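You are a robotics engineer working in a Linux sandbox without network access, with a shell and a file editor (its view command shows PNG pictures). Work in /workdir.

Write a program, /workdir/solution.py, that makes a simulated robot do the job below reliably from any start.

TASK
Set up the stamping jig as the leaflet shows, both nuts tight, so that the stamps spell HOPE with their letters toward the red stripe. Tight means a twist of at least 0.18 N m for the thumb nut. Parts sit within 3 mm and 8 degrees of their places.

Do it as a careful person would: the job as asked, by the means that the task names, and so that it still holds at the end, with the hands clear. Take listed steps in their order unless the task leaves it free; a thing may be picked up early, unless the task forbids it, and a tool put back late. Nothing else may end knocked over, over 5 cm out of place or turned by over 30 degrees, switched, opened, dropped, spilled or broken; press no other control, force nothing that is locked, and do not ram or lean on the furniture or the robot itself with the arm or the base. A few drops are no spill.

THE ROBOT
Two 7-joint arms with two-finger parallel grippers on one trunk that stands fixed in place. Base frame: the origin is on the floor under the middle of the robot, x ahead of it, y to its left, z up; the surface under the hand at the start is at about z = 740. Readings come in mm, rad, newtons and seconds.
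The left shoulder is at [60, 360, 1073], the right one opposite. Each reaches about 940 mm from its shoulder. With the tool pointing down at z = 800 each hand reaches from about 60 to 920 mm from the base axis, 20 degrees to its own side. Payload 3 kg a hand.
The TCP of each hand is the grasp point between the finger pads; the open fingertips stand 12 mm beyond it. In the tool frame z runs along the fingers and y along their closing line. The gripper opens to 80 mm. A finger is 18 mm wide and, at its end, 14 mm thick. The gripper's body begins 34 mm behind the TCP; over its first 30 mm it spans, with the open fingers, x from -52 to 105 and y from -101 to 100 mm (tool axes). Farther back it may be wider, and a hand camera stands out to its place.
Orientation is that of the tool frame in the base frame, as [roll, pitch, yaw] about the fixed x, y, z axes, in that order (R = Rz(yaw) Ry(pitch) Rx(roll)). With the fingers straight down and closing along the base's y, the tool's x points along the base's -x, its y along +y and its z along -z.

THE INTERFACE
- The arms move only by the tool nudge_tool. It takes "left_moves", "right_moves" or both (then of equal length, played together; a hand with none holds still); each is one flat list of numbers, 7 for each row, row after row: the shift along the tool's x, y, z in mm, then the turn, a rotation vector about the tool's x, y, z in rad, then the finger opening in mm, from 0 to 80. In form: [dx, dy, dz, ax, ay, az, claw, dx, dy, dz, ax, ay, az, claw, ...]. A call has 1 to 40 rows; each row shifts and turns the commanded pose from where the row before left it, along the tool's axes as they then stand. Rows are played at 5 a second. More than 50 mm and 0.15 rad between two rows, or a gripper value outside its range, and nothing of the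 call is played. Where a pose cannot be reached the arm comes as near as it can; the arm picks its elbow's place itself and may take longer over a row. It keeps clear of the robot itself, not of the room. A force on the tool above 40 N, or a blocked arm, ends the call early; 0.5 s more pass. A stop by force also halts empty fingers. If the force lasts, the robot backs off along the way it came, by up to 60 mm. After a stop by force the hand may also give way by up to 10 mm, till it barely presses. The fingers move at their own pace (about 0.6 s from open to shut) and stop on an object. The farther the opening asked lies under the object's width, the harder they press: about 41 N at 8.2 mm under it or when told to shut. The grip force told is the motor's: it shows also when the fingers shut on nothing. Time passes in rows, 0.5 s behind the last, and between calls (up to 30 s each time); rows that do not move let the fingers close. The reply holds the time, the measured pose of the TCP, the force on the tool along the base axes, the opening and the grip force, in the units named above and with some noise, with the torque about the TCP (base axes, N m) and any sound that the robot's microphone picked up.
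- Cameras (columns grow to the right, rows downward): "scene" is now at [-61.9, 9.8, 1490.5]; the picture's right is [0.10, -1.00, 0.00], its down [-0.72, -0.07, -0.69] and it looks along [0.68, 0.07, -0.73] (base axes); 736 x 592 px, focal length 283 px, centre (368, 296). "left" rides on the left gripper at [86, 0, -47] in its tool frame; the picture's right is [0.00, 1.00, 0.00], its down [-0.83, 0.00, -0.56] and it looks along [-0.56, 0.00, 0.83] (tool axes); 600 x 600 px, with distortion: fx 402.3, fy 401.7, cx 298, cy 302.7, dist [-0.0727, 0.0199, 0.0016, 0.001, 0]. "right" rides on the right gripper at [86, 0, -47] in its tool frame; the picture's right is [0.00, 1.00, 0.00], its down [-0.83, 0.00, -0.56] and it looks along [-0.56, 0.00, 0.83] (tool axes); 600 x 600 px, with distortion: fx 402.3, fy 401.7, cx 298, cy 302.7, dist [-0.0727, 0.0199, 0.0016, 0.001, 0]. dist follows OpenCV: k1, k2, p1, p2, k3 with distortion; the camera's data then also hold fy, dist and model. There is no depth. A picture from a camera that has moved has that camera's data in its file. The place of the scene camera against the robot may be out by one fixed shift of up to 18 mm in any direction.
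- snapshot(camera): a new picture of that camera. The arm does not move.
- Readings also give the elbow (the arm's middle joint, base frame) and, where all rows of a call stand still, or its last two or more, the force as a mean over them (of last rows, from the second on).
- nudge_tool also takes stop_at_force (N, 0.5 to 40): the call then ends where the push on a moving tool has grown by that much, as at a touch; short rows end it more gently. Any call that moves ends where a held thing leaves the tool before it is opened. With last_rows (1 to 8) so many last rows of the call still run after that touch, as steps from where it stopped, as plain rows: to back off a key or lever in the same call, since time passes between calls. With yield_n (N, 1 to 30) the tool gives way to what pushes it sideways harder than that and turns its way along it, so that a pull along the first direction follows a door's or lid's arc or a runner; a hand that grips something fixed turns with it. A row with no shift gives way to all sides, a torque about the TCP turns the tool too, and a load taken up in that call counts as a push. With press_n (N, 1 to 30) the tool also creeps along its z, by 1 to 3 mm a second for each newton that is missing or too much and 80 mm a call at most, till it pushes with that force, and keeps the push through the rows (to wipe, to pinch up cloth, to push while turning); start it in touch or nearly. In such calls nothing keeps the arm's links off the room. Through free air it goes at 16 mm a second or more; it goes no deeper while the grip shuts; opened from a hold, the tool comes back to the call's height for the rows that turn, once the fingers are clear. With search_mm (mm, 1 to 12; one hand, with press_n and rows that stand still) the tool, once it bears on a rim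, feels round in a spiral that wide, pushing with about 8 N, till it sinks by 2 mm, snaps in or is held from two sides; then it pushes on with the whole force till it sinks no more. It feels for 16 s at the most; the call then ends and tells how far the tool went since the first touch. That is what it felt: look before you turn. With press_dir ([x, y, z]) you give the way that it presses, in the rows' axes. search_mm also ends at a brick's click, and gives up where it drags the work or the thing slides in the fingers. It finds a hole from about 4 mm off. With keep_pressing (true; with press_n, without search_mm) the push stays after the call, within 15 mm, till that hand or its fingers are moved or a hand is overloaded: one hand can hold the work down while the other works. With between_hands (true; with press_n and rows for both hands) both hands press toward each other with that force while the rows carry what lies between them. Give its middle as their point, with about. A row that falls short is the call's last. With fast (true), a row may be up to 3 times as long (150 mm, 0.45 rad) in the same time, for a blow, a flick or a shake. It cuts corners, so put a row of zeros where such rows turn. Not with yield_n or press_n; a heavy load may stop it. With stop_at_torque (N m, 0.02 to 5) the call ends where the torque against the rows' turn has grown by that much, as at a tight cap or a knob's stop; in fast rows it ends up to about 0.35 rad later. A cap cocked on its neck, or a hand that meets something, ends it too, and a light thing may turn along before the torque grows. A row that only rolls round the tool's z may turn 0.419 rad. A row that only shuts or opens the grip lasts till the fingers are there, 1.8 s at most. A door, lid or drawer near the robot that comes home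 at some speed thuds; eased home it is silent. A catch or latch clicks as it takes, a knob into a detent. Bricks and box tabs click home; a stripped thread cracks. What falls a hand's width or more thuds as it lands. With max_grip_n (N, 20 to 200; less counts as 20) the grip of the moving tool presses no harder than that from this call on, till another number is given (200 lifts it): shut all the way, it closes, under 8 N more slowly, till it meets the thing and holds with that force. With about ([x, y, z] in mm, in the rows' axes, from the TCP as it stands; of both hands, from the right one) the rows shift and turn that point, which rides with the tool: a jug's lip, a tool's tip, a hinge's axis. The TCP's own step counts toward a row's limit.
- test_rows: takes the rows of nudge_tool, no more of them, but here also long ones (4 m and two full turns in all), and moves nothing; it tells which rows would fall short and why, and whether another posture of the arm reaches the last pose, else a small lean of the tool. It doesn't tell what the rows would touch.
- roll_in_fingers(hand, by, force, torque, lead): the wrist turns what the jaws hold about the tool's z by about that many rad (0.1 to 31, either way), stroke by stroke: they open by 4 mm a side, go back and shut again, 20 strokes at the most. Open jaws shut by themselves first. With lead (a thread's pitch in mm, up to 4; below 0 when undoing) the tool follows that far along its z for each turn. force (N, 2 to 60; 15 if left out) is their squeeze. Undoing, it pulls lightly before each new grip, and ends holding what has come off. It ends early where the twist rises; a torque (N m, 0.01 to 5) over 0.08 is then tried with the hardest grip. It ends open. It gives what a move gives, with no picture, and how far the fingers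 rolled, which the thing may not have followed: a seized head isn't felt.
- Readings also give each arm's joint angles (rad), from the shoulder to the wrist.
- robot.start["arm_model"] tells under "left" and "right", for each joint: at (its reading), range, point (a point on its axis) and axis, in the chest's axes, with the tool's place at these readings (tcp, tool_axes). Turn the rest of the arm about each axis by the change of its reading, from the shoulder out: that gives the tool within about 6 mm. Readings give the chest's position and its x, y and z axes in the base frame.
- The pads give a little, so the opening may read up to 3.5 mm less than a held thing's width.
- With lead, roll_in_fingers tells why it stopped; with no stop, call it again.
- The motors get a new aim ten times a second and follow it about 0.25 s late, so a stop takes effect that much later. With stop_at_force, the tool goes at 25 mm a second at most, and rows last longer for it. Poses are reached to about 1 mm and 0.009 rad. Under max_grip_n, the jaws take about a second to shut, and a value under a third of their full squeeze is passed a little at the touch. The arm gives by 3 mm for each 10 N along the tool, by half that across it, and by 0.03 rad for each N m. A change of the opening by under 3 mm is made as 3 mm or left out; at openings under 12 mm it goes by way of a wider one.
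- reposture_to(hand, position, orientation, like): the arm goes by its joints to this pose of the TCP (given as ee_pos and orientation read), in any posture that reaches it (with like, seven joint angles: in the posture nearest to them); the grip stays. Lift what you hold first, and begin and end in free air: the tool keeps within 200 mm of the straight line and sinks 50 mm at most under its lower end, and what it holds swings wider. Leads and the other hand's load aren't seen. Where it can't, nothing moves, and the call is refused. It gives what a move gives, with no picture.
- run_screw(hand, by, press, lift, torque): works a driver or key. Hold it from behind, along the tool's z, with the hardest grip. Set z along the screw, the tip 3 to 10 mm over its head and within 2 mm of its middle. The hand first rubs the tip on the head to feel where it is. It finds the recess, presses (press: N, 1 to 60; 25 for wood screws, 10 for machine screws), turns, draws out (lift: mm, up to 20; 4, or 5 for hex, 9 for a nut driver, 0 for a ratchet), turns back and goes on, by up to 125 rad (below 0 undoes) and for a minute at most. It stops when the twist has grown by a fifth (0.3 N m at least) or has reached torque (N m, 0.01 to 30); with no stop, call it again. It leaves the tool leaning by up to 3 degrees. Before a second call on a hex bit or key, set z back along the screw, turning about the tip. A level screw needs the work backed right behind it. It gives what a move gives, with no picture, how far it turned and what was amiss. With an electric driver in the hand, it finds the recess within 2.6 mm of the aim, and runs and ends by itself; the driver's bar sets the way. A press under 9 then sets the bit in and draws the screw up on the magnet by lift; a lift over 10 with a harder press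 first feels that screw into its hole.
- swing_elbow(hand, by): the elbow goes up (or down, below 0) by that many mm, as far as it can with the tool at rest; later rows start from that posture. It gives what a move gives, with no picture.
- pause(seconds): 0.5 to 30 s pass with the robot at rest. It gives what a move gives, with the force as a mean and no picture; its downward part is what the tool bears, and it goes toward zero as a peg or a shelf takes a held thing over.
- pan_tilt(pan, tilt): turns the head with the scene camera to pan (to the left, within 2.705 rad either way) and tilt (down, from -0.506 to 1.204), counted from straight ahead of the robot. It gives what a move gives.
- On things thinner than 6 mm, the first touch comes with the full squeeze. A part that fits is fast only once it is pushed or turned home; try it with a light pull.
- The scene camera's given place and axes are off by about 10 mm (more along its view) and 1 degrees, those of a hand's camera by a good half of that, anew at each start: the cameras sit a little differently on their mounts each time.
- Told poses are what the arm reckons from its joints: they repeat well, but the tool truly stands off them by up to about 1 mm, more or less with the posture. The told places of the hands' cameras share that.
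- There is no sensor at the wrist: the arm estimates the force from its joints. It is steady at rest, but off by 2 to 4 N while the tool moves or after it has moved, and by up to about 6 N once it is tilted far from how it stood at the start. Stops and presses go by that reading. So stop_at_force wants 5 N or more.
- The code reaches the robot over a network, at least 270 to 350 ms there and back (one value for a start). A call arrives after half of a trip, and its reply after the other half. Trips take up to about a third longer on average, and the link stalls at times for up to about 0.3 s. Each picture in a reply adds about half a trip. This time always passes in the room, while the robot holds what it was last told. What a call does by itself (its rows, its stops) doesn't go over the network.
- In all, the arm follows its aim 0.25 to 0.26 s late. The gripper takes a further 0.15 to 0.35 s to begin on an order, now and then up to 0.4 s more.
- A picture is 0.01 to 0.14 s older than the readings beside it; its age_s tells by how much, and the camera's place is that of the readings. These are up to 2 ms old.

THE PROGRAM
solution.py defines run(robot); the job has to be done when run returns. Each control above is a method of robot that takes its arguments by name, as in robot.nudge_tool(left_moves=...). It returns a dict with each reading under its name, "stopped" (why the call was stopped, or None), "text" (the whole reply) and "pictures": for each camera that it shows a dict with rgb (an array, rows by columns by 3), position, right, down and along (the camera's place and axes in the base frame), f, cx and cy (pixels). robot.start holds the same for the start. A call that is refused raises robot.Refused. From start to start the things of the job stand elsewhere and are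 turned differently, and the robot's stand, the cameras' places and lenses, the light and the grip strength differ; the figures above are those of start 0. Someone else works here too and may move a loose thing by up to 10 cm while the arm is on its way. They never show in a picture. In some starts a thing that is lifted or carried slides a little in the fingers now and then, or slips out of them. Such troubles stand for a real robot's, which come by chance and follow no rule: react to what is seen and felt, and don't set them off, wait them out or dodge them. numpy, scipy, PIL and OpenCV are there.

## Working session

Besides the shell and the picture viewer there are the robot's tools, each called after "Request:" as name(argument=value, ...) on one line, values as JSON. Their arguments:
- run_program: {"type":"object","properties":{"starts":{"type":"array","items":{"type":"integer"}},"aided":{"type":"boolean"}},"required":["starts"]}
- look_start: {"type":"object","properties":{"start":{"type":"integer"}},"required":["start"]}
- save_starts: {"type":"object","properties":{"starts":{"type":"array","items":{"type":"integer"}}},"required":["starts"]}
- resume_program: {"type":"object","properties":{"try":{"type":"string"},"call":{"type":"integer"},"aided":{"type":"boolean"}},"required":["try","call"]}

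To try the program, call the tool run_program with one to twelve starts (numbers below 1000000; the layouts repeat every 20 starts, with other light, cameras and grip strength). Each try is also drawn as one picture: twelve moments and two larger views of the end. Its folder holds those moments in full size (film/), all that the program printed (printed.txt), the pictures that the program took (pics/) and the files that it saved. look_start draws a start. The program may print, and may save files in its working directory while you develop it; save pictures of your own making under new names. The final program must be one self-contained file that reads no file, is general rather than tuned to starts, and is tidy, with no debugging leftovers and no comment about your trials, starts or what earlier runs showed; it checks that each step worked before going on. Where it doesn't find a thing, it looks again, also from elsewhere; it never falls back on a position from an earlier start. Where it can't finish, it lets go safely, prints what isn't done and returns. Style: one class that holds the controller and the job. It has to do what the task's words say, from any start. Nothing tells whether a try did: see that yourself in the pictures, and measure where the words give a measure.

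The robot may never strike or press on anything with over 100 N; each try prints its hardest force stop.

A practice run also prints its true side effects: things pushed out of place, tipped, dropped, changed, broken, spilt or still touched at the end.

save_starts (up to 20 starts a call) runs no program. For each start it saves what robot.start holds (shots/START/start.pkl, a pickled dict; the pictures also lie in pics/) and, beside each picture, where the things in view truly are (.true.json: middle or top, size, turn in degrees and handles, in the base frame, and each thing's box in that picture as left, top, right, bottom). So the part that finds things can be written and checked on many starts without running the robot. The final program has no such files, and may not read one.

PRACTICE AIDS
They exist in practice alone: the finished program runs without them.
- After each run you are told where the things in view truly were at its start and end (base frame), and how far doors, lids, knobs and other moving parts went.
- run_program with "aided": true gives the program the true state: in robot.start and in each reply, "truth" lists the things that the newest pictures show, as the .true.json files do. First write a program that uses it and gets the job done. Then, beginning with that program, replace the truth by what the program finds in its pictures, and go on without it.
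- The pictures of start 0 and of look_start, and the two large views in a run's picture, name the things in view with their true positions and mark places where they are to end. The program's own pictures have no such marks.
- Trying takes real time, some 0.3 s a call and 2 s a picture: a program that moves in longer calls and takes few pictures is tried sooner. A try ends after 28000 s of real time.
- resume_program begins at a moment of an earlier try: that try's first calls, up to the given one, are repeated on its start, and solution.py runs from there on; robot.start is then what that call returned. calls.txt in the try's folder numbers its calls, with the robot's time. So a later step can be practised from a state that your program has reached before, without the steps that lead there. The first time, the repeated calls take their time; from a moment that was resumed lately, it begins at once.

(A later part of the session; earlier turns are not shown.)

```bash
cd /workdir && sed -n 1,380p src/p3_job.py
```

```text
# ---------------------------------------------------------------- the robot and the job

WORD = "HOPE"
TABLE_HEIGHT = 740.0
SNUG, TIGHT = 0.3, 0.45  # N m; well over the twist that counts as tight, as the wrist's reading is rough
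HOVER = 45.0
STILL = [0.0] * 6
RIGHT_FIRST, LEFT_FIRST = ("right", "left"), ("left", "right")
PROBES = [(0, 0), (0, 0), (1, 0), (-1, 0), (0, 1), (0, -1), (2, 0), (-2, 0), (0, 2), (0, -2)]
MOST_STEPS, MOST_SETBACKS = 45, 12


class StampingJob:
    """A step that does not work out raises RuntimeError; the job then looks again and takes it up anew."""

    def __init__(self, robot):
        start = robot.start
        self.robot, self.tool = robot, {}
        self.take(start)
        self.shoulder = {hand: np.add(start["chest position"], start["arm_model"][hand]["point"][0]) for hand in SIDE}
        self.mount = {hand: inverse(self.tool[hand]) @ read_picture(start["pictures"][hand]).eye for hand in SIDE}
        self.opening = dict.fromkeys(SIDE, 80.0)
        self.camera_offset, self.colours, self.parts = {}, {}, []
        self.jig = self.leaflet = self.held = None
        self.prepared = self.inspected = False

    # ------------------------------------------------------------ what is known

    def pose_of(self, part):
        return self.tool[part.hand] @ part.grip if part is self.held else self.jig @ part.pose

    def solid_of(self, part):
        return solid(self.pose_of(part), KINDS[part.kind].box)

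    def seated(self, kind):
        return [part for part in self.parts if part.kind == kind and part.seated]

    def loose(self, kind):
        return sorted((part for part in self.parts if part.kind == kind and not part.seated), key=lambda part: -part.found)

    def lose(self, part, why):
        """Forgets where a part is, so that it will be looked for, and breaks off the step."""
        self.parts = [other for other in self.parts if other is not part]
        if part is self.held:
            self.held = None
        raise RuntimeError(f"the {part.kind} {why}")

    def obstacles(self, without=None):
        if self.jig is None:
            return [solid(shift(650, 0, TABLE_HEIGHT - TABLE_Z), FLOORS[0])]
        feet = [self.jig @ shift(160, y, TABLE_Z) for y in (-200, 200)] if self.leaflet is None else [self.leaflet]
        return ([solid(self.jig, box) for box in FLOORS + FIXTURES] + [solid(foot @ LEAFLET_SLOPE, LEAFLET) for foot in feet]
                + [self.solid_of(part) for part in self.parts if part is not without and part is not self.held])

    # ------------------------------------------------------------ moving

    def take(self, reading):
        self.reading = reading
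        for hand in SIDE:
            axes = Rotation.from_euler("xyz", reading[hand + "_orientation"])
            self.tool[hand] = shift(*reading[hand + "_ee_pos"]) @ turn(*axes.as_rotvec())
        return reading

    def play(self, hand, rows, **options):
        """Plays rows; tells whether they ran to their end."""
        for first in range(0, len(rows), 40):
            moves = [float(value) for row in rows[first:first + 40] for value in (*row, self.opening[hand])]
            reply = self.take(self.robot.nudge_tool(**{hand + "_moves": moves}, **options))
            if self.held and reply[self.held.hand + "_width"] < 5:
                self.lose(self.held, "slipped out of the fingers")
            if reply["stopped"] or "out of reach" in reply["text"]:
                return False
        return True

    def azimuth(self, hand, tool):
        out = apply(tool, (0, 0, -WRIST)) - self.shoulder[hand]
        return np.arctan2(out[1], out[0])

    def wrist_angle(self, hand, tool):
        """About what the last joint reads at a pose, counted from the middle of its range."""
        return wrap(SIDE[hand] * (heading(tool) - self.azimuth(hand, tool)) + WRIST_MIDDLE)

    def spare_reach(self, hand, tool):
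        out = (apply(tool, (0, 0, -WRIST)) - self.shoulder[hand]) @ tool[:3, :3]
        return min(FOREARM_REACH - np.hypot(out[2], np.hypot(out[0], out[1]) - WRIST_OFFSET),
                   60 * (2.7 - abs(self.wrist_angle(hand, tool))))

    @staticmethod
    def clearance(tool, opening, obstacles, load=()):
        """The least gap round the fingers and a load; a gap round the hand's body counts for less."""
        body = least_gap(tool, HAND, obstacles)
        return min(least_gap(tool, [*fingers(opening), *load], obstacles), max(body - 5, body / 3.5))

    def track(self, hand, goals, step=45.0):
        """Poses a row apart from the tool through goals, turning the way that the wrist allows."""
        poses = [self.tool[hand]]
        yaw = self.azimuth(hand, poses[0]) + SIDE[hand] * self.reading[hand + "_joint angles"][6]
        yaw += wrap(heading(poses[0]) - yaw)
        for goal in goals:
            start = poses[-1]
            end_yaw = self.azimuth(hand, goal) + SIDE[hand] * (self.wrist_angle(hand, goal) - WRIST_MIDDLE)
            upright = turn(z=-yaw) @ shift(*-place(start)) @ start
            tipping = twist(inverse(upright) @ turn(z=-end_yaw) @ goal)
            way = place(goal) - place(start)
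            count = int(1 + max(length(way) / step, (length(tipping) + abs(end_yaw - yaw)) / 0.148))
            poses += [shift(*place(start) + share * way) @ turn(z=yaw + share * (end_yaw - yaw)) @ upright
                      @ turn(*share * tipping) for share in np.linspace(0, 1, count + 1)[1:]] + [goal]
            yaw = end_yaw
        return poses

    def follow(self, hand, poses, **options):
        steps = [inverse(one) @ other for one, other in zip(poses, poses[1:])]
        return self.play(hand, [[*place(step), *twist(step)] for step in steps], **options)

    def rise(self, hand, by, step=20.0, **options):
        """Moves straight up, or down."""
        heights = np.linspace(0, by, int(abs(by) / step) + 2)
        return self.follow(hand, [shift(z=z) @ self.tool[hand] for z in heights], **options)

    def lower_to(self, hand, z, step=2.0):
        """Feels its way down to a height; tells how far above it the tool was stopped."""
        for _ in range(4):
            before = self.tool[hand][2, 3]
            if self.rise(hand, z - before, step, stop_at_force=6) or before - self.tool[hand][2, 3] < 1.5:
                break
            if self.tool[hand][2, 3] - z < 3.5:
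                break
        return self.tool[hand][2, 3] - z

    def settle(self, hand, goal, within, keys=((0, 0, 0),)):
        """Brings key points, given in the tool's frame, sideways to where a goal puts them."""
        self.follow(hand, self.track(hand, [goal], 15.0))
        for _ in range(8):
            miss = apply(goal, keys) - apply(self.tool[hand], keys)
            error = inverse(self.tool[hand]) @ goal
            if length(miss[:, :2], axis=1).max() < within and length(twist(error)) < 0.012:
                break
            self.play(hand, [[*0.7 * np.clip(place(error), -20, 20), *0.7 * np.clip(twist(error), -0.1, 0.1)], STILL])

    def grip(self, hand, opening):
        self.opening[hand] = opening
        self.play(hand, [STILL] * 3)
        return self.reading[hand + "_width"]

    def cross(self, hand, goal, opening=None):
        """Goes to a pose over everything that is in the way."""
        ends, obstacles = (self.tool[hand], goal), self.obstacles()
        load = [solid(self.held.grip, KINDS[self.held.kind].box)] if self.held and self.held.hand == hand else []

        def gap(pose):
            return self.clearance(pose, self.reading[hand + "_width"], obstacles, load)

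        def wanted(pose):
            return min(15, *[least + length(place(pose) - place(end)) / 5 for end, least in zip(ends, at_ends)])

        at_ends, routes = [gap(end) - 1 for end in ends], []
        for up, back in sorted(product((0, 20, 40, 70, 100, 140), (0, 40, 90)), key=sum):
            over = [shift(-back, 0, max(ends[0][2, 3], goal[2, 3]) + up - end[2, 3]) @ end for end in ends]
            stops = [stop for stop, end in zip(over, ends) if length(place(stop) - place(end)) > 3] + [goal]
            poses = self.track(hand, stops, 15.0)
            if min(self.spare_reach(hand, pose) for pose in poses) > min(3, self.spare_reach(hand, ends[0]) - 1):
                gaps = np.array([gap(pose) for pose in poses])
                if gaps.min() > min(0, *at_ends):
                    routes.append((min(gaps - [wanted(pose) for pose in poses]), stops))
                    if routes[-1][0] >= 0:
                        break
        if not routes:
            raise RuntimeError(f"no free way for the {hand} hand")
        if not self.follow(hand, self.track(hand, max(routes, key=lambda route: route[0])[1])):
            raise RuntimeError(f"the {hand} hand was stopped on its way")
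        if opening is not None and opening != self.opening[hand]:
            self.grip(hand, opening)

    def park(self, hand):
        parked = shift(*self.shoulder[hand] + (360, 40 * SIDE[hand], -40)) @ hand_axes(0)
        if length(place(self.tool[hand]) - place(parked)) > 30:
            self.cross(hand, parked, 80.0)

    def travel(self, hand, goal, opening=None):
        self.park("left" if hand == "right" else "right")
        self.cross(hand, goal, opening)

    # ------------------------------------------------------------ looking

    def look(self, hand):
        view = read_picture(self.robot.snapshot(camera=hand)["pictures"][hand])
        view.tool = self.tool[hand] = view.eye @ inverse(self.mount[hand])
        view.eye = view.eye @ self.camera_offset.get(hand, np.eye(4))
        return covered(view, fingers(self.reading[hand + "_width"], view.tool), 6 if hand in self.camera_offset else 25)

    def look_at(self, hand, target, yaw, tilt, distance):
        """Looks at a point of the jig's frame, from as near to the pose asked as reach and obstacles allow."""
        axes, obstacles = turn(z=heading(self.jig)) @ hand_axes(yaw, tilt), self.obstacles()
        target = shift(*apply(self.jig, target))
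        tool = target @ shift(*-apply(axes @ self.mount[hand], (0, 0, distance))) @ axes
        for _ in range(80):
            wrist = self.wrist_angle(hand, tool)
            if abs(wrist) > 2.4:
                tool = target @ turn(z=-0.1 * SIDE[hand] * np.sign(wrist)) @ inverse(target) @ tool
            elif self.spare_reach(hand, tool) < 15:
                inward = (self.shoulder[hand] - place(tool)) * (1, 1, 0)
                tool = shift(*5 * inward / length(inward)) @ tool
            elif self.clearance(tool, 80, obstacles) < 20:
                tool = shift(-2, 0, 5) @ tool
            else:
                self.travel(hand, tool, 80.0)
                return self.look(hand)
        raise RuntimeError(f"no place to look from with the {hand} hand")

    def screened(self, view, subject=None):
        """A copy of a view in which the parts hide what lies behind them: the board, or else a given part."""
        def beyond(points):
            local, outline = apply(inverse(self.pose_of(subject)), points), edges_of(subject)[:, 0]
            return np.hstack([local < outline.min(0) + 1, local > outline.max(0) - 1]).all(0)

        def behind(part):
            return (beyond(apply(self.pose_of(part), corners(KINDS[part.kind].box))) & ~beyond([place(view.eye)])).any()

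        return covered(view, [self.solid_of(part) for part in self.parts
                              if subject is None or part is not subject and not behind(part)], 4)

    def find_jig(self):
        """Finds the jig roughly, with the head's camera or else from above with the hands'."""
        def views():
            yield read_picture(self.robot.start["pictures"]["scene"])
            for pan in (0.0, 0.4, -0.4):
                for hand in SIDE:
                    self.park(hand)
                self.take(self.robot.pan_tilt(pan=pan, tilt=0.8))
                yield read_picture(self.robot.snapshot(camera="scene")["pictures"]["scene"])
            for hand in SIDE:
                self.travel(hand, shift(520, 120 * SIDE[hand], TABLE_HEIGHT + 320) @ hand_axes(0, 0.15), 80.0)
                yield self.look(hand)

        for view in views():
            jig = guess_jig(view, shift(650, 0, TABLE_HEIGHT - TABLE_Z), (280, 380, 0.7), 7000)
            if jig is not None:
                self.jig = jig
                self.jig = guess_jig(self.look_at("right", (-20, 0, 15), 0, 0, 260), jig, (120, 120, 0.3), 2000)
                if self.jig is not None:
                    return
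        raise RuntimeError("the jig is not in sight")

    def calibrate(self, hand):
        """Learns how a hand's camera sits on its mount, from several views of the bare jig."""
        views = [self.look_at(hand, (-20, 0, 15), SIDE[hand] * yaw, tilt, distance) for yaw, tilt, distance in [
            (0, 0, 260), (0.8, -0.2, 180), (0, 0.3, 160), (-0.8, -0.35, 190), (-2.2, -0.1, 190), (-1.57, 0.25, 170)]]
        jig = guess_jig(views[0], self.jig, (120, 120, 0.3), 2000)
        offset, jig, found = hand_eye(views, self.jig if jig is None else jig)
        if found < 0.6:
            self.jig = jig if found > 0.3 else None
            raise RuntimeError(f"the {hand} camera's pictures of the jig do not agree")
        self.camera_offset[hand], self.jig = offset, jig

    def follow_jig(self, view):
        """Measures the jig anew, since the board that carries it lies loose."""
        top = (self.seated("guide") or self.seated("plate") or [None])[0]
        marks = np.vstack([LABEL, STRIPE, ANVIL if top is None else carried(top.pose, edges_of(top))])
        view = self.screened(view, top)
        jig, found = refine(marks, [view], self.jig, (2, 2, 1e-3, 1e-5, 1e-5, 0.02), (10, 6, 4, 3, 2, 2))
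        if found < 0.5:
            jig = guess_jig(view, self.jig, (110, 110, 0.3), 2000)
            if jig is not None:
                jig, found = refine(marks, [view], jig, (4, 4, 1e-3, 1e-5, 1e-5, 0.03), (14, 10, 6, 4, 3, 2, 2))
        if found < 0.5:
            raise RuntimeError("the jig is not seen well enough")
        self.jig = jig

    def survey(self, hand, wide=False):
        """Pictures of a hand's half of the board and of the table round it."""
        side = SIDE[hand]
        looks = [((50, 180, 0), -QUARTER, 0.3, 280), ((20, 190, 0), 0, 0.15, 300)]
        if wide:
            looks += [((-90, 100, 0), 0, 0.3, 280), ((0, 320, 0), 0, 0.2, 300), ((110, 120, 0), -2.2, 0.2, 240),
                      ((100, 200, 0), -0.7, 0.1, 220), ((70, 0, 0), -QUARTER, 0.3, 240), ((20, -120, 0), -0.6, 0.1, 280)]
        views = [self.look_at(hand, (30, 0, 0), 0, 0.15, 300)]
        self.follow_jig(views[0])
        return views + [self.look_at(hand, (x, side * y, z), side * yaw, tilt, distance)
                        for (x, y, z), yaw, tilt, distance in looks]

    def find_loose(self, views):
        """Finds the plate, the guide and the nuts that are not yet on the jig, by their round holes."""
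        self.parts = [part for part in self.parts if part.seated or part.kind == "stamp"]
        hiding = [self.solid_of(part) for part in self.parts if part.kind == "stamp"] + [solid(self.jig, RACK_HOLES)]
        views = [covered(view, hiding, 3) for view in views]
        holes = [[hole for hole in dark_holes(view, self.jig @ shift(z=14)) if not behind_leaflet(self.leaflet, hole[0])]
                 for view in views]
        bars = [kind for kind in ("guide", "plate") if not self.seated(kind)]

        def known(view, point, parts):
            return any(depth_outside(KINDS[part.kind].box, apply(inverse(pose), at_height(view, point, pose[2, 3]))) < 3
                       for part in parts for pose in [self.pose_of(part)])

        def showing(point):
            return [view for view in views if in_view(view, point[None])[0]] or views

        def note(kind, pose, near, spread, reaches=(6, 4, 3, 2, 2)):
            pose, found = refine(KINDS[kind].edges, near, pose, spread, reaches)
            pose = inverse(self.jig) @ pose
            if found > 0.65 and -12 < pose[2, 3] < 90:
                self.parts.append(new_part(kind, levelled(kind, pose), found))
                return True

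        for view, spots in zip(views, holes):
            for (one, _), (other, _) in combinations(spots, 2):
                taken = self.loose("guide") + self.loose("plate")
                if 105 < length(one - other) < 170 and not known(view, one, taken) and not known(view, other, taken):
                    near = showing((one + other) / 2)
                    for kind in bars:
                        pose = guess_bar(kind, view, near, one, other)
                        if pose is not None and note(kind, pose, near, (3, 3, 3, 0.05, 0.1, 0.05)):
                            break
        if bars and not self.loose(bars[-1]):
            note(bars[-1], self.jig @ SEATS[bars[-1]], showing(place(self.jig)), (2, 2, 1, 0.01, 0.01, 0.02))
        for (view, spots), height in product(zip(views, holes), (14, 50)):
            for hole, colour in spots:
                taken = [part for part in self.parts if part.kind == "nut" or part.kind != "stamp" and not self.seated("guide")]
                over_jig = length(at_height(view, hole, self.jig[2, 3] + height) - place(self.jig)) < 120
                if warmth(colour) > 0.3 and colour[1] > 0.55 * colour[0] and (height < 20 or over_jig) and not known(view, hole, taken):
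                    hole = at_height(view, hole, self.jig[2, 3] + height)
                    note("nut", guess_nut(view, showing(hole), hole), showing(hole), (2, 2, 3, 0.2, 0.2, 1e-3), (3, 2, 2))

    def need(self, kind):
        """The loose parts of a kind; looks for them if none is known."""
        for wide in (False, True):
            if not self.loose(kind):
                self.find_loose([view for hand in SIDE for view in self.survey(hand, wide)])
        if not self.loose(kind):
            raise RuntimeError(f"no {kind} is in sight")
        return self.loose(kind)

    def read_stamps(self):
        """Finds the stamps in the rack, reads their letters and notes their colours."""
        self.parts = stamps = [new_part("stamp", seat) for seat in RACK_SEATS]
        view = self.look_at("right", (65, np.mean(RACK_SLOTS), 55), 0, -0.25, 170)
        if not all(self.measure(stamp, view) for stamp in stamps):
            raise RuntimeError("a stamp is not in the rack")
        letters, match = read_letters(view, [self.pose_of(stamp) for stamp in stamps], WORD)
        if match < 0.5:
            raise RuntimeError("the letters cannot be read")
        for stamp, letter in zip(stamps, letters):
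            stamp.letter = letter
            self.colours[letter] = head_colour(view, self.pose_of(stamp))

    def find_label(self, stamp):
        """Looks round an upright stamp and makes the face with the label its front; tells whether it is there."""
        views = [self.screened(self.look_at("right", apply(stamp.pose, (0, 0, -14)), yaw, -0.15, 170), stamp) for yaw in (-0.7, 0.7)]
        stamp.pose = stamp.pose @ label_turn(views, self.pose_of(stamp), self.colours[stamp.letter])
        return self.measure(stamp, views[-1])

    def find_stamp(self, letter):
        """Finds a stamp that has left its place, by the colour of its head."""
        colour = self.colours[letter]
        leaflet = [] if self.leaflet is None else [solid(self.leaflet @ LEAFLET_SLOPE, [*LEAFLET[:2], (-1, 0)])]
        for wide in (False, True):
            views = [covered(self.screened(view), leaflet, 3) for view in self.survey("right", wide)]
            for spot in coloured_spots(views, self.jig, colour)[:3]:
                head = apply(inverse(self.jig), spot)
                seat = min(RACK_SEATS + SOCKET_SEATS, key=lambda seat: length(apply(seat, (0, 0, -14)) - head))
                stamp = new_part("stamp", seat, letter=letter)
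                self.parts.append(stamp)
                if length(apply(seat, (0, 0, -14)) - head) < 15 and self.find_label(stamp):
                    stamp.seated = seat is SOCKET_SEATS[WORD.index(letter)] and abs(heading(stamp.pose)) < 0.3
                    return
                self.parts.pop()
                near = [self.screened(self.look_at("right", head, yaw, 0.3, 190)) for yaw in (-0.7, 0.4, 1.5)]
                pose, stamp.found = refine(STAMP, near, guess_stamp(near, spot, colour), (2, 2, 2, 0.04, 0.04, 0.15))
                if stamp.found > 0.4:
                    stamp.pose = inverse(self.jig) @ pose
                    self.parts.append(stamp)
                    return
        raise RuntimeError(f"the stamp {letter} is not in sight")

    def measure(self, part, view):
        """Measures a part anew near where it was; tells whether it may be taken to be there."""
        middle, view = shift(*place(self.pose_of(part))), self.screened(view, part)
        edges = carried(inverse(middle) @ self.pose_of(part), edges_of(part))
        if in_view(view, apply(middle, edges[:, 0])).mean() < 0.3:
```

```bash
cd /workdir && sed -n 380,742p src/p3_job.py
```

```text
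        if in_view(view, apply(middle, edges[:, 0])).mean() < 0.3:
            return True
        level = lean(part.pose) < 0.01
        reach, spin = (2, 0.02) if part.kind == "stamp" and level else (6, 1e-3 if part.kind == "nut" else 0.06)
        start, _ = climb(lambda trials: edge_merit(edges, [view], [nudged(middle, (x, y, 0, 0, 0, a)) for x, y, a in trials], 2.5),
                         (reach, reach, spin), 150, 4)
        tip = 0.01 if level else 0.03
        moved, part.found = refine(edges, [view], nudged(middle, (*start[:2], 0, 0, 0, start[2])),
                                   (2, 2, 0.3, tip, tip, spin), (4, 3, 2, 2))
        if part.found > KINDS[part.kind].sure:
            part.pose = levelled(part.kind, inverse(self.jig) @ moved @ inverse(middle) @ self.pose_of(part))
        return part.found > KINDS[part.kind].sure

    def confirm(self, part, view):
        """Checks that a part is in the seat that it was given."""
        seat = part.pose
        if not self.measure(part, view) or length(place(part.pose) - place(seat)) > 3:
            self.lose(part, "has not stayed in its seat")
        part.pose, part.seated = seat, True

    def check_grip(self, view):
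        """Measures how the held part sits in the fingers; it may have slid along them or turned between them."""
        part = self.held
        edges = CLOSE_EDGES.get(part.kind, KINDS[part.kind].edges)
        view = SimpleNamespace(**{**vars(view), "open": view.frame}) if part.kind == "nut" else self.screened(view, part)

        def slid(x, z, pitch):
            return shift(x, 0, z + PAD) @ turn(y=pitch) @ shift(z=-PAD) @ part.grip

        def fitted(start, spread, reaches, doubt):
            values, found = fit(edges, [view], lambda values: [inverse(view.eye) @ nudged(view.tool, values) @ start],
                                np.array(spread), reaches)
            grip = nudged(np.eye(4), values) @ start
            return found - doubt * (1 + length(place(grip) - place(part.grip)) / 15), found, grip

        choices = [fitted(part.grip, (1.5, 0.4, 0.02, 0.003, 0.001, 0.003), (6, 4, 3, 2), 0)]
        for pitch, reach in product((0.001, 0.3), (5, 15)):
            if max(choice[0] for choice in choices) < 0.75:
                slide, _ = climb(lambda trials: edge_merit(edges, [view], [view.tool @ slid(*trial) for trial in trials], 3),
                                 (reach, reach, pitch), 1200)
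                choices.append(fitted(slid(*slide), (3, 0.6, 3, 0.003, pitch / 6, 0.003), (10, 6, 4, 3, 2), 0.09 + pitch / 4))
        _, part.found, part.grip = max(choices, key=lambda choice: choice[0])
        if part.found < 0.3:
            raise RuntimeError(f"the {part.kind} is not seen well in the fingers")

    # ------------------------------------------------------------ handling

    def plan_grasp(self, part, hand, way, seat):
        """The best grasp of one way, as the tool's pose in the part's frame; its merit is above 0 if it can be done.

        With a seat, in the jig's frame, the grasp must also serve for setting the part there.
        """
        obstacles, width = self.obstacles(part), 2 * KINDS[part.kind].box[0][1]
        ends = [self.pose_of(part)] + ([] if seat is None else [self.jig @ seat])
        ranges = dict({name: way[name] for name in GRASP_COSTS if name in way}, play=(6, 14, 14))

        def plan(trial):
            chosen = {name: np.interp(share, (-1, 0, 1), span) for share, (name, span) in zip(trial, ranges.items())}
            cost = sum(GRASP_COSTS[name] * abs(value - ranges[name][1]) for name, value in chosen.items())
            yaw, tilt, roll, along, height, aside, play = (chosen.get(name, 0.0) for name in GRASP_COSTS)
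            axes = hand_axes(way.get("facing", -SIDE[hand]) * QUARTER + yaw, tilt, roll)
            grasp = shift(0, along, height) @ axes @ shift(aside, 0, -PAD)
            spare = min(self.spare_reach(hand, shift(z=z) @ end @ grasp) for end in ends for z in (0, HOVER))
            gap = self.clearance(ends[0] @ grasp, width + play, obstacles) if spare > 0 else spare - 20
            if gap > 0:
                gap = min(gap, *[self.clearance(shift(z=z) @ ends[0] @ grasp, width + play, obstacles) for z in (20, HOVER)],
                          *[self.clearance(end @ grasp, width + 10, obstacles) for end in ends[1:]])
            margin = min(gap - 0.5, (spare - 5) / 5, 1.5)
            return SimpleNamespace(hand=hand, seat=seat, grasp=grasp, opening=width + play,
                                   merit=5 * margin + (4 - min(cost, 8) / 2) * (margin > 0))

        best = plan(np.zeros(len(ranges)))
        if best.merit < 11:
            trials, rounds = (1500, 8) if "yaw" in ranges else (120, 3)
            best = plan(climb(lambda tried: np.array([plan(t).merit for t in tried]), np.ones(len(ranges)), trials, rounds)[0])
        return best

    def choose_grasp(self, part, hands, ways, seats=(None,)):
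        """The first grasp that can be done with ease, else the best that can be done at all, else None."""
        plans = []
        for hand, way, seat in product(hands, ways, seats):
            plans.append(self.plan_grasp(part, hand, way, seat))
            if plans[-1].merit > 9:
                break
        return max((plan for plan in plans if plan.merit > 0), key=lambda plan: plan.merit, default=None)

    def pick(self, part, plan):
        """Looks at a part from over it, takes it and lifts it."""
        hand, before = plan.hand, self.pose_of(part)
        self.travel(hand, shift(z=HOVER) @ before @ plan.grasp, plan.opening)
        if not self.measure(part, self.look(hand)):
            self.lose(part, "is not where it was")
        pose, obstacles = self.pose_of(part), self.obstacles(part)
        tool = pose @ plan.grasp
        if length(place(pose) - place(before)) > 3 and self.clearance(tool, plan.opening, obstacles) < 0.3:
            raise RuntimeError(f"the {part.kind} has shifted")
        self.settle(hand, shift(z=20) @ tool, 0.7)
        # A plate that lies flat can only be pinched with the fingertips on its support.
        deeper = 6 * (part.kind == "plate" and least_gap(shift(z=-3) @ tool, fingers(plan.opening), obstacles) < 0)
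        if self.lower_to(hand, tool[2, 3] - deeper, 2.0 if deeper else 4.0) > 3 + deeper:
            self.rise(hand, HOVER)
            self.lose(part, "lies otherwise than it seemed")
        if abs(self.grip(hand, 0.0) + 0.5 - 2 * KINDS[part.kind].box[0][1]) > 3.5:
            self.grip(hand, plan.opening)
            self.rise(hand, HOVER)
            self.lose(part, "was missed by the fingers")
        self.held, part.hand, part.grip = part, hand, squared(part.kind, inverse(self.tool[hand]) @ pose)
        if not self.rise(hand, 25, 5.0, stop_at_force=15):
            self.release()
            self.lose(part, "does not come free")
        self.rise(hand, HOVER - 25)
        self.check_grip(self.look(hand))

    def insert(self, seat, proof=lambda: True):
        """Carries the held part over a seat in the jig's frame and lowers it home, still holding it."""
        part, hand, kind = self.held, self.held.hand, KINDS[self.held.kind]

        def goal(z, probe=(0, 0)):
            tool = self.jig @ seat @ inverse(part.grip)
            return shift(*apply(turn(z=heading(tool)), (*np.multiply(probe, kind.probe), z))) @ tool

        self.travel(hand, goal(kind.way_in + 12))
        for probe in PROBES:
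            view = self.look(hand)
            self.check_grip(view)
            if seat[1, 3] > RACK_SLOTS[0]:
                self.follow_jig(view)
            self.settle(hand, goal(kind.way_in + 4, probe), 0.3, apply(part.grip, kind.keys))
            self.lower_to(hand, goal(-2.5)[2, 3])
            if part.kind != "stamp":
                self.check_grip(self.look(hand))
            high = (apply(self.pose_of(part), kind.keys) - apply(self.jig @ seat, kind.keys))[:, 2]
            if abs(high).max() < kind.slack and proof():
                return
            self.rise(hand, goal(kind.way_in + 10)[2, 3] - self.tool[hand][2, 3], 4.0)
            self.settle(hand, goal(kind.way_in + 10), 2.0)
        raise RuntimeError(f"the {part.kind} does not go in")

    def release(self):
        part = self.held
        part.pose = inverse(self.jig) @ self.pose_of(part)
        self.grip(part.hand, self.reading[part.hand + "_width"] + 10)
        self.held = None
        self.rise(part.hand, HOVER)

    def put_back(self):
        """Sets the held part down where it was taken from, or failing that straight down."""
        part = self.held
        try:
            self.travel(part.hand, shift(z=30) @ self.jig @ part.pose @ inverse(part.grip))
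        except RuntimeError:
            if self.held is None:
                raise
        self.lower_to(part.hand, self.jig[2, 3] + TABLE_Z)
        self.release()
        self.lose(part, "was put back")

    def move(self, part, hands, ways, seats):
        """Takes a part and sets it in one of some seats; tells whether there was a grasp that allows it."""
        plan = self.choose_grasp(part, hands, ways, seats)
        if plan:
            self.pick(part, plan)
            self.insert(plan.seat)
            self.release()
            part.pose = plan.seat
        return plan is not None

    def move_aside(self, part, ways, suits):
        """Takes a part that lies awkwardly and lays it level on a free spot that suits the next step."""
        plan = self.choose_grasp(part, RIGHT_FIRST, ways)
        if plan is None:
            self.lose(part, "cannot be reached")
        self.pick(part, plan)
        hand, box, obstacles = plan.hand, KINDS[part.kind].box, self.obstacles()
        up = part.grip[:3, 1 if part.kind == "stamp" else 2]

        def laying(x, y, yaw, level):
            axes = hand_axes(yaw, -level * np.arctan2(up[0], -up[2]))
            points = apply(axes @ part.grip, corners(box))
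            return self.jig @ shift(x, y) @ shift(*-points.mean(0)[:2], -points[:, 2].min()) @ axes

        def effort(choice):
            return (length(place(laying(*choice)) - place(self.tool[hand])) / 100 + 9 * (1 - choice[3])
                    + abs(wrap(choice[2] - heading(self.tool[hand]))))

        for *spot, level in sorted(product((-45, -15, 15), (-230, -190, -150, -120, 115, 190),
                                           np.arange(-3, 3.3, 0.4), (1.0, 0.7, 0.4)), key=effort):
            tool, rest = laying(*spot, level), laying(*spot, 1.0) @ part.grip
            if (self.spare_reach(hand, tool) > 12 and least_gap(rest, [solid(np.eye(4), box)], obstacles[len(FLOORS):]) > 17
                    and self.clearance(shift(z=1.5) @ tool, 2 * box[0][1] + 12, obstacles) > 1
                    and suits(new_part(part.kind, levelled(part.kind, inverse(self.jig) @ rest)))):
                self.travel(hand, shift(z=25) @ tool)
                self.lower_to(hand, tool[2, 3] - 15)
                self.release()
                part.pose = levelled(part.kind, inverse(self.jig) @ rest)
                return
        raise RuntimeError(f"no free spot for the {part.kind}")

    # ------------------------------------------------------------ the job

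    def prepare(self):
        if self.jig is None:
            self.find_jig()
        views = []
        for hand in RIGHT_FIRST:
            if hand not in self.camera_offset:
                self.calibrate(hand)
            if not self.colours:
                self.read_stamps()
            views += self.survey(hand)
        self.leaflet = guess_leaflet([self.screened(view) for view in views], self.jig)
        self.find_loose(views)
        self.prepared = True

    def mount_part(self, part, hands, seats):
        """Sets a plate, guide or stamp in its seat and checks it there; tells whether there was a grasp for that."""
        if not self.move(part, hands, from_above(part.kind), seats):
            return False
        view = self.look(part.hand)
        part.seated = True
        self.follow_jig(view)
        self.confirm(part, view)
        return True

    def mount_bar(self, kind):
        bar, seats = self.need(kind)[0], [SEATS[kind], SEATS[kind] @ turn(z=np.pi)]
        if not self.mount_part(bar, LEFT_FIRST, seats):
            self.move_aside(bar, from_above(kind), lambda laid: self.choose_grasp(laid, LEFT_FIRST, from_above(kind), seats))

    def plan_nut(self, nut):
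        """A grasp with which a nut can be screwed onto a free stud, or None."""
        taken = [other.pose[1, 3] for other in self.seated("nut")]
        for hand in RIGHT_FIRST:
            seats = [shift(0, y, NUT_START_Z) for y in sorted(STUDS, key=lambda y: -SIDE[hand] * y) if y not in taken]
            if lean(nut.pose) < 0.01 and self.spare_reach(hand, self.jig @ seats[0] @ hand_axes(0)) > 12:
                plan = self.choose_grasp(nut, [hand], [NUT_UPRIGHT])
                if plan:
                    plan.seat = seats[0]
                    return plan

    def start_nut(self):
        """Sets a nut on a stud and turns it until the thread holds it."""
        nuts = self.need("nut")[:len(STUDS) - len(self.seated("nut"))]
        for nut in nuts:
            plan = self.plan_nut(nut)
            if plan:
                break
        else:
            return self.move_aside(nuts[0], [NUT_ANYHOW], self.plan_nut)

        def thread_holds():
            self.play(plan.hand, [[0, 0, 0, 0, 0, 0.2]] * 12, press_n=4, about=[float(nut.grip[0, 3]), 0.0, 0.0])
            before = self.tool[plan.hand][2, 3]
            return not self.rise(plan.hand, 6, 1.0, stop_at_force=6) and self.tool[plan.hand][2, 3] - before < 2.5

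        self.pick(nut, plan)
        self.insert(plan.seat @ turn(z=-SIDE[plan.hand] * QUARTER - heading(inverse(nut.grip))), thread_holds)
        self.release()
        nut.pose, nut.seated = plan.seat, True

    def tighten(self, nut):
        """Runs a started nut down its stud and tightens it."""
        hand, y, rolled = nut.hand, nut.pose[1, 3], 0.0

        def around(z):
            return self.jig @ shift(z=z) @ nut.pose @ hand_axes(-SIDE[hand] * QUARTER)

        def roll(by, torque):
            self.grip(hand, 44.0)
            self.follow_jig(self.look(hand))
            self.settle(hand, around(1.5), 0.6)
            reply = self.take(self.robot.roll_in_fingers(hand=hand, by=by, force=60, torque=torque, lead=PITCH))
            nut.pose = shift(0, y, max(NUT_HOME_Z, nut.pose[2, 3] - PITCH * reply["fingers rolled"] / (2 * np.pi)))
            return reply

        self.travel(hand, around(HOVER), 44.0)
        for _ in range(6):
            reply = roll(31, SNUG)
            rolled += reply["fingers rolled"]
            # A weak grip slips on the tight nut before the wrist feels the twist.
            if reply["stopped"] and nut.pose[2, 3] < NUT_HOME_Z + 1.5 or rolled > 55:
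                break
        roll(4, TIGHT)
        self.grip(hand, 44.0)
        self.rise(hand, HOVER)
        self.settle(hand, around(HOVER), 3.0)
        view = self.look(hand)
        self.follow_jig(view)
        pose, found = refine(edges_of(nut), [self.screened(view, nut)], self.pose_of(nut), (0.3, 0.3, 4, 1e-3, 1e-3, 1e-3),
                             (12, 8, 5, 3, 2, 2))
        if found > KINDS["nut"].sure:
            nut.pose = shift(0, y, (inverse(self.jig) @ pose)[2, 3])
        elif not reply["stopped"]:
            self.lose(nut, "is not on its stud")
        if nut.pose[2, 3] > NUT_HOME_Z + 2.5:
            raise RuntimeError("the nut is not yet down on the guide")
        nut.pose, nut.tight = shift(0, y, NUT_HOME_Z), True

    def mount_stamp(self):
        """Brings the next stamp a step nearer to its socket: one that fell is stood up in the rack first."""
        stamps = {part.letter: part for part in self.parts if part.kind == "stamp"}
        for letter in WORD:
            if letter not in stamps:
                return self.find_stamp(letter)
        stamp = min(self.loose("stamp"), key=lambda stamp: (lean(stamp.pose) < 0.5, WORD.index(stamp.letter)))
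        free = [seat for seat in RACK_SEATS[::-1]
                if all(length(place(seat) - place(other.pose)) > 15 for other in stamps.values() if other is not stamp)]
        if lean(stamp.pose) > 0.5:
            seats = [seat @ turn(z=QUARTER) for seat in free]
            if not self.move(stamp, ["right"], [STAMP_ASLANT], seats):
                self.move_aside(stamp, STAMP_LYING, lambda laid: self.choose_grasp(laid, ["right"], [STAMP_ASLANT], seats[:1]))
            elif not self.find_label(stamp):
                self.lose(stamp, "has not stayed in the rack")
        elif not self.mount_part(stamp, RIGHT_FIRST, [SOCKET_SEATS[WORD.index(stamp.letter)]]):
            turned = [seat @ turn(z=side * QUARTER) for side in (1, -1) for seat in free]
            if not self.move(stamp, ["right"], from_above("stamp"), turned):
                self.lose(stamp, "cannot be reached")

    def inspect(self):
        """Checks from the side of the red stripe that the stamps stand in their sockets and spell the word."""
        view = self.look_at("right", (0, 0, 80), 0, -0.2, 190)
        self.follow_jig(view)
        for stamp in self.seated("stamp"):
            self.confirm(stamp, view)
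        letters, match = read_letters(view, [self.jig @ seat for seat in SOCKET_SEATS], WORD)
        if "".join(letters) != WORD or match < 0.4:
            self.parts = [part for part in self.parts if part.kind != "stamp"]
            raise RuntimeError("the stamps do not spell the word")
        self.inspected = True

    def left_to_do(self):
        """What is not done yet, in the leaflet's order, each with its next step."""
        slack = [nut for nut in self.seated("nut") if not nut.tight]
        tasks = [(not self.prepared, "find the things", self.prepare),
                 (not self.seated("plate"), "lay the plate over the studs", lambda: self.mount_bar("plate")),
                 (not self.seated("guide"), "set the guide on the plate", lambda: self.mount_bar("guide")),
                 (slack, "tighten a nut", lambda: self.tighten(slack[0])),
                 (len(self.seated("nut")) < len(STUDS), "screw on a nut", self.start_nut),
                 (len(self.seated("stamp")) < len(WORD), "set the stamps", self.mount_stamp),
                 (not self.inspected, "check the word", self.inspect)]
        return [(name, step) for due, name, step in tasks if due]

    def attempt(self, step):
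        """Does a step; tells whether it worked."""
        try:
            step()
        except (RuntimeError, self.robot.Refused) as why:
            print(why)
            return False
        return True

    def run(self):
        setbacks = 0
        for _ in range(MOST_STEPS):
            if not self.left_to_do() or setbacks >= MOST_SETBACKS:
                break
            setbacks += not self.attempt(self.left_to_do()[0][1])
            if self.held:
                self.attempt(self.put_back)
        for hand in SIDE:
            self.attempt(lambda: self.park(hand))
        names = [name for name, _ in self.left_to_do()]
        print("Not done: " + ", ".join(names) if names else f"The jig is set up and spells {WORD}.")
```

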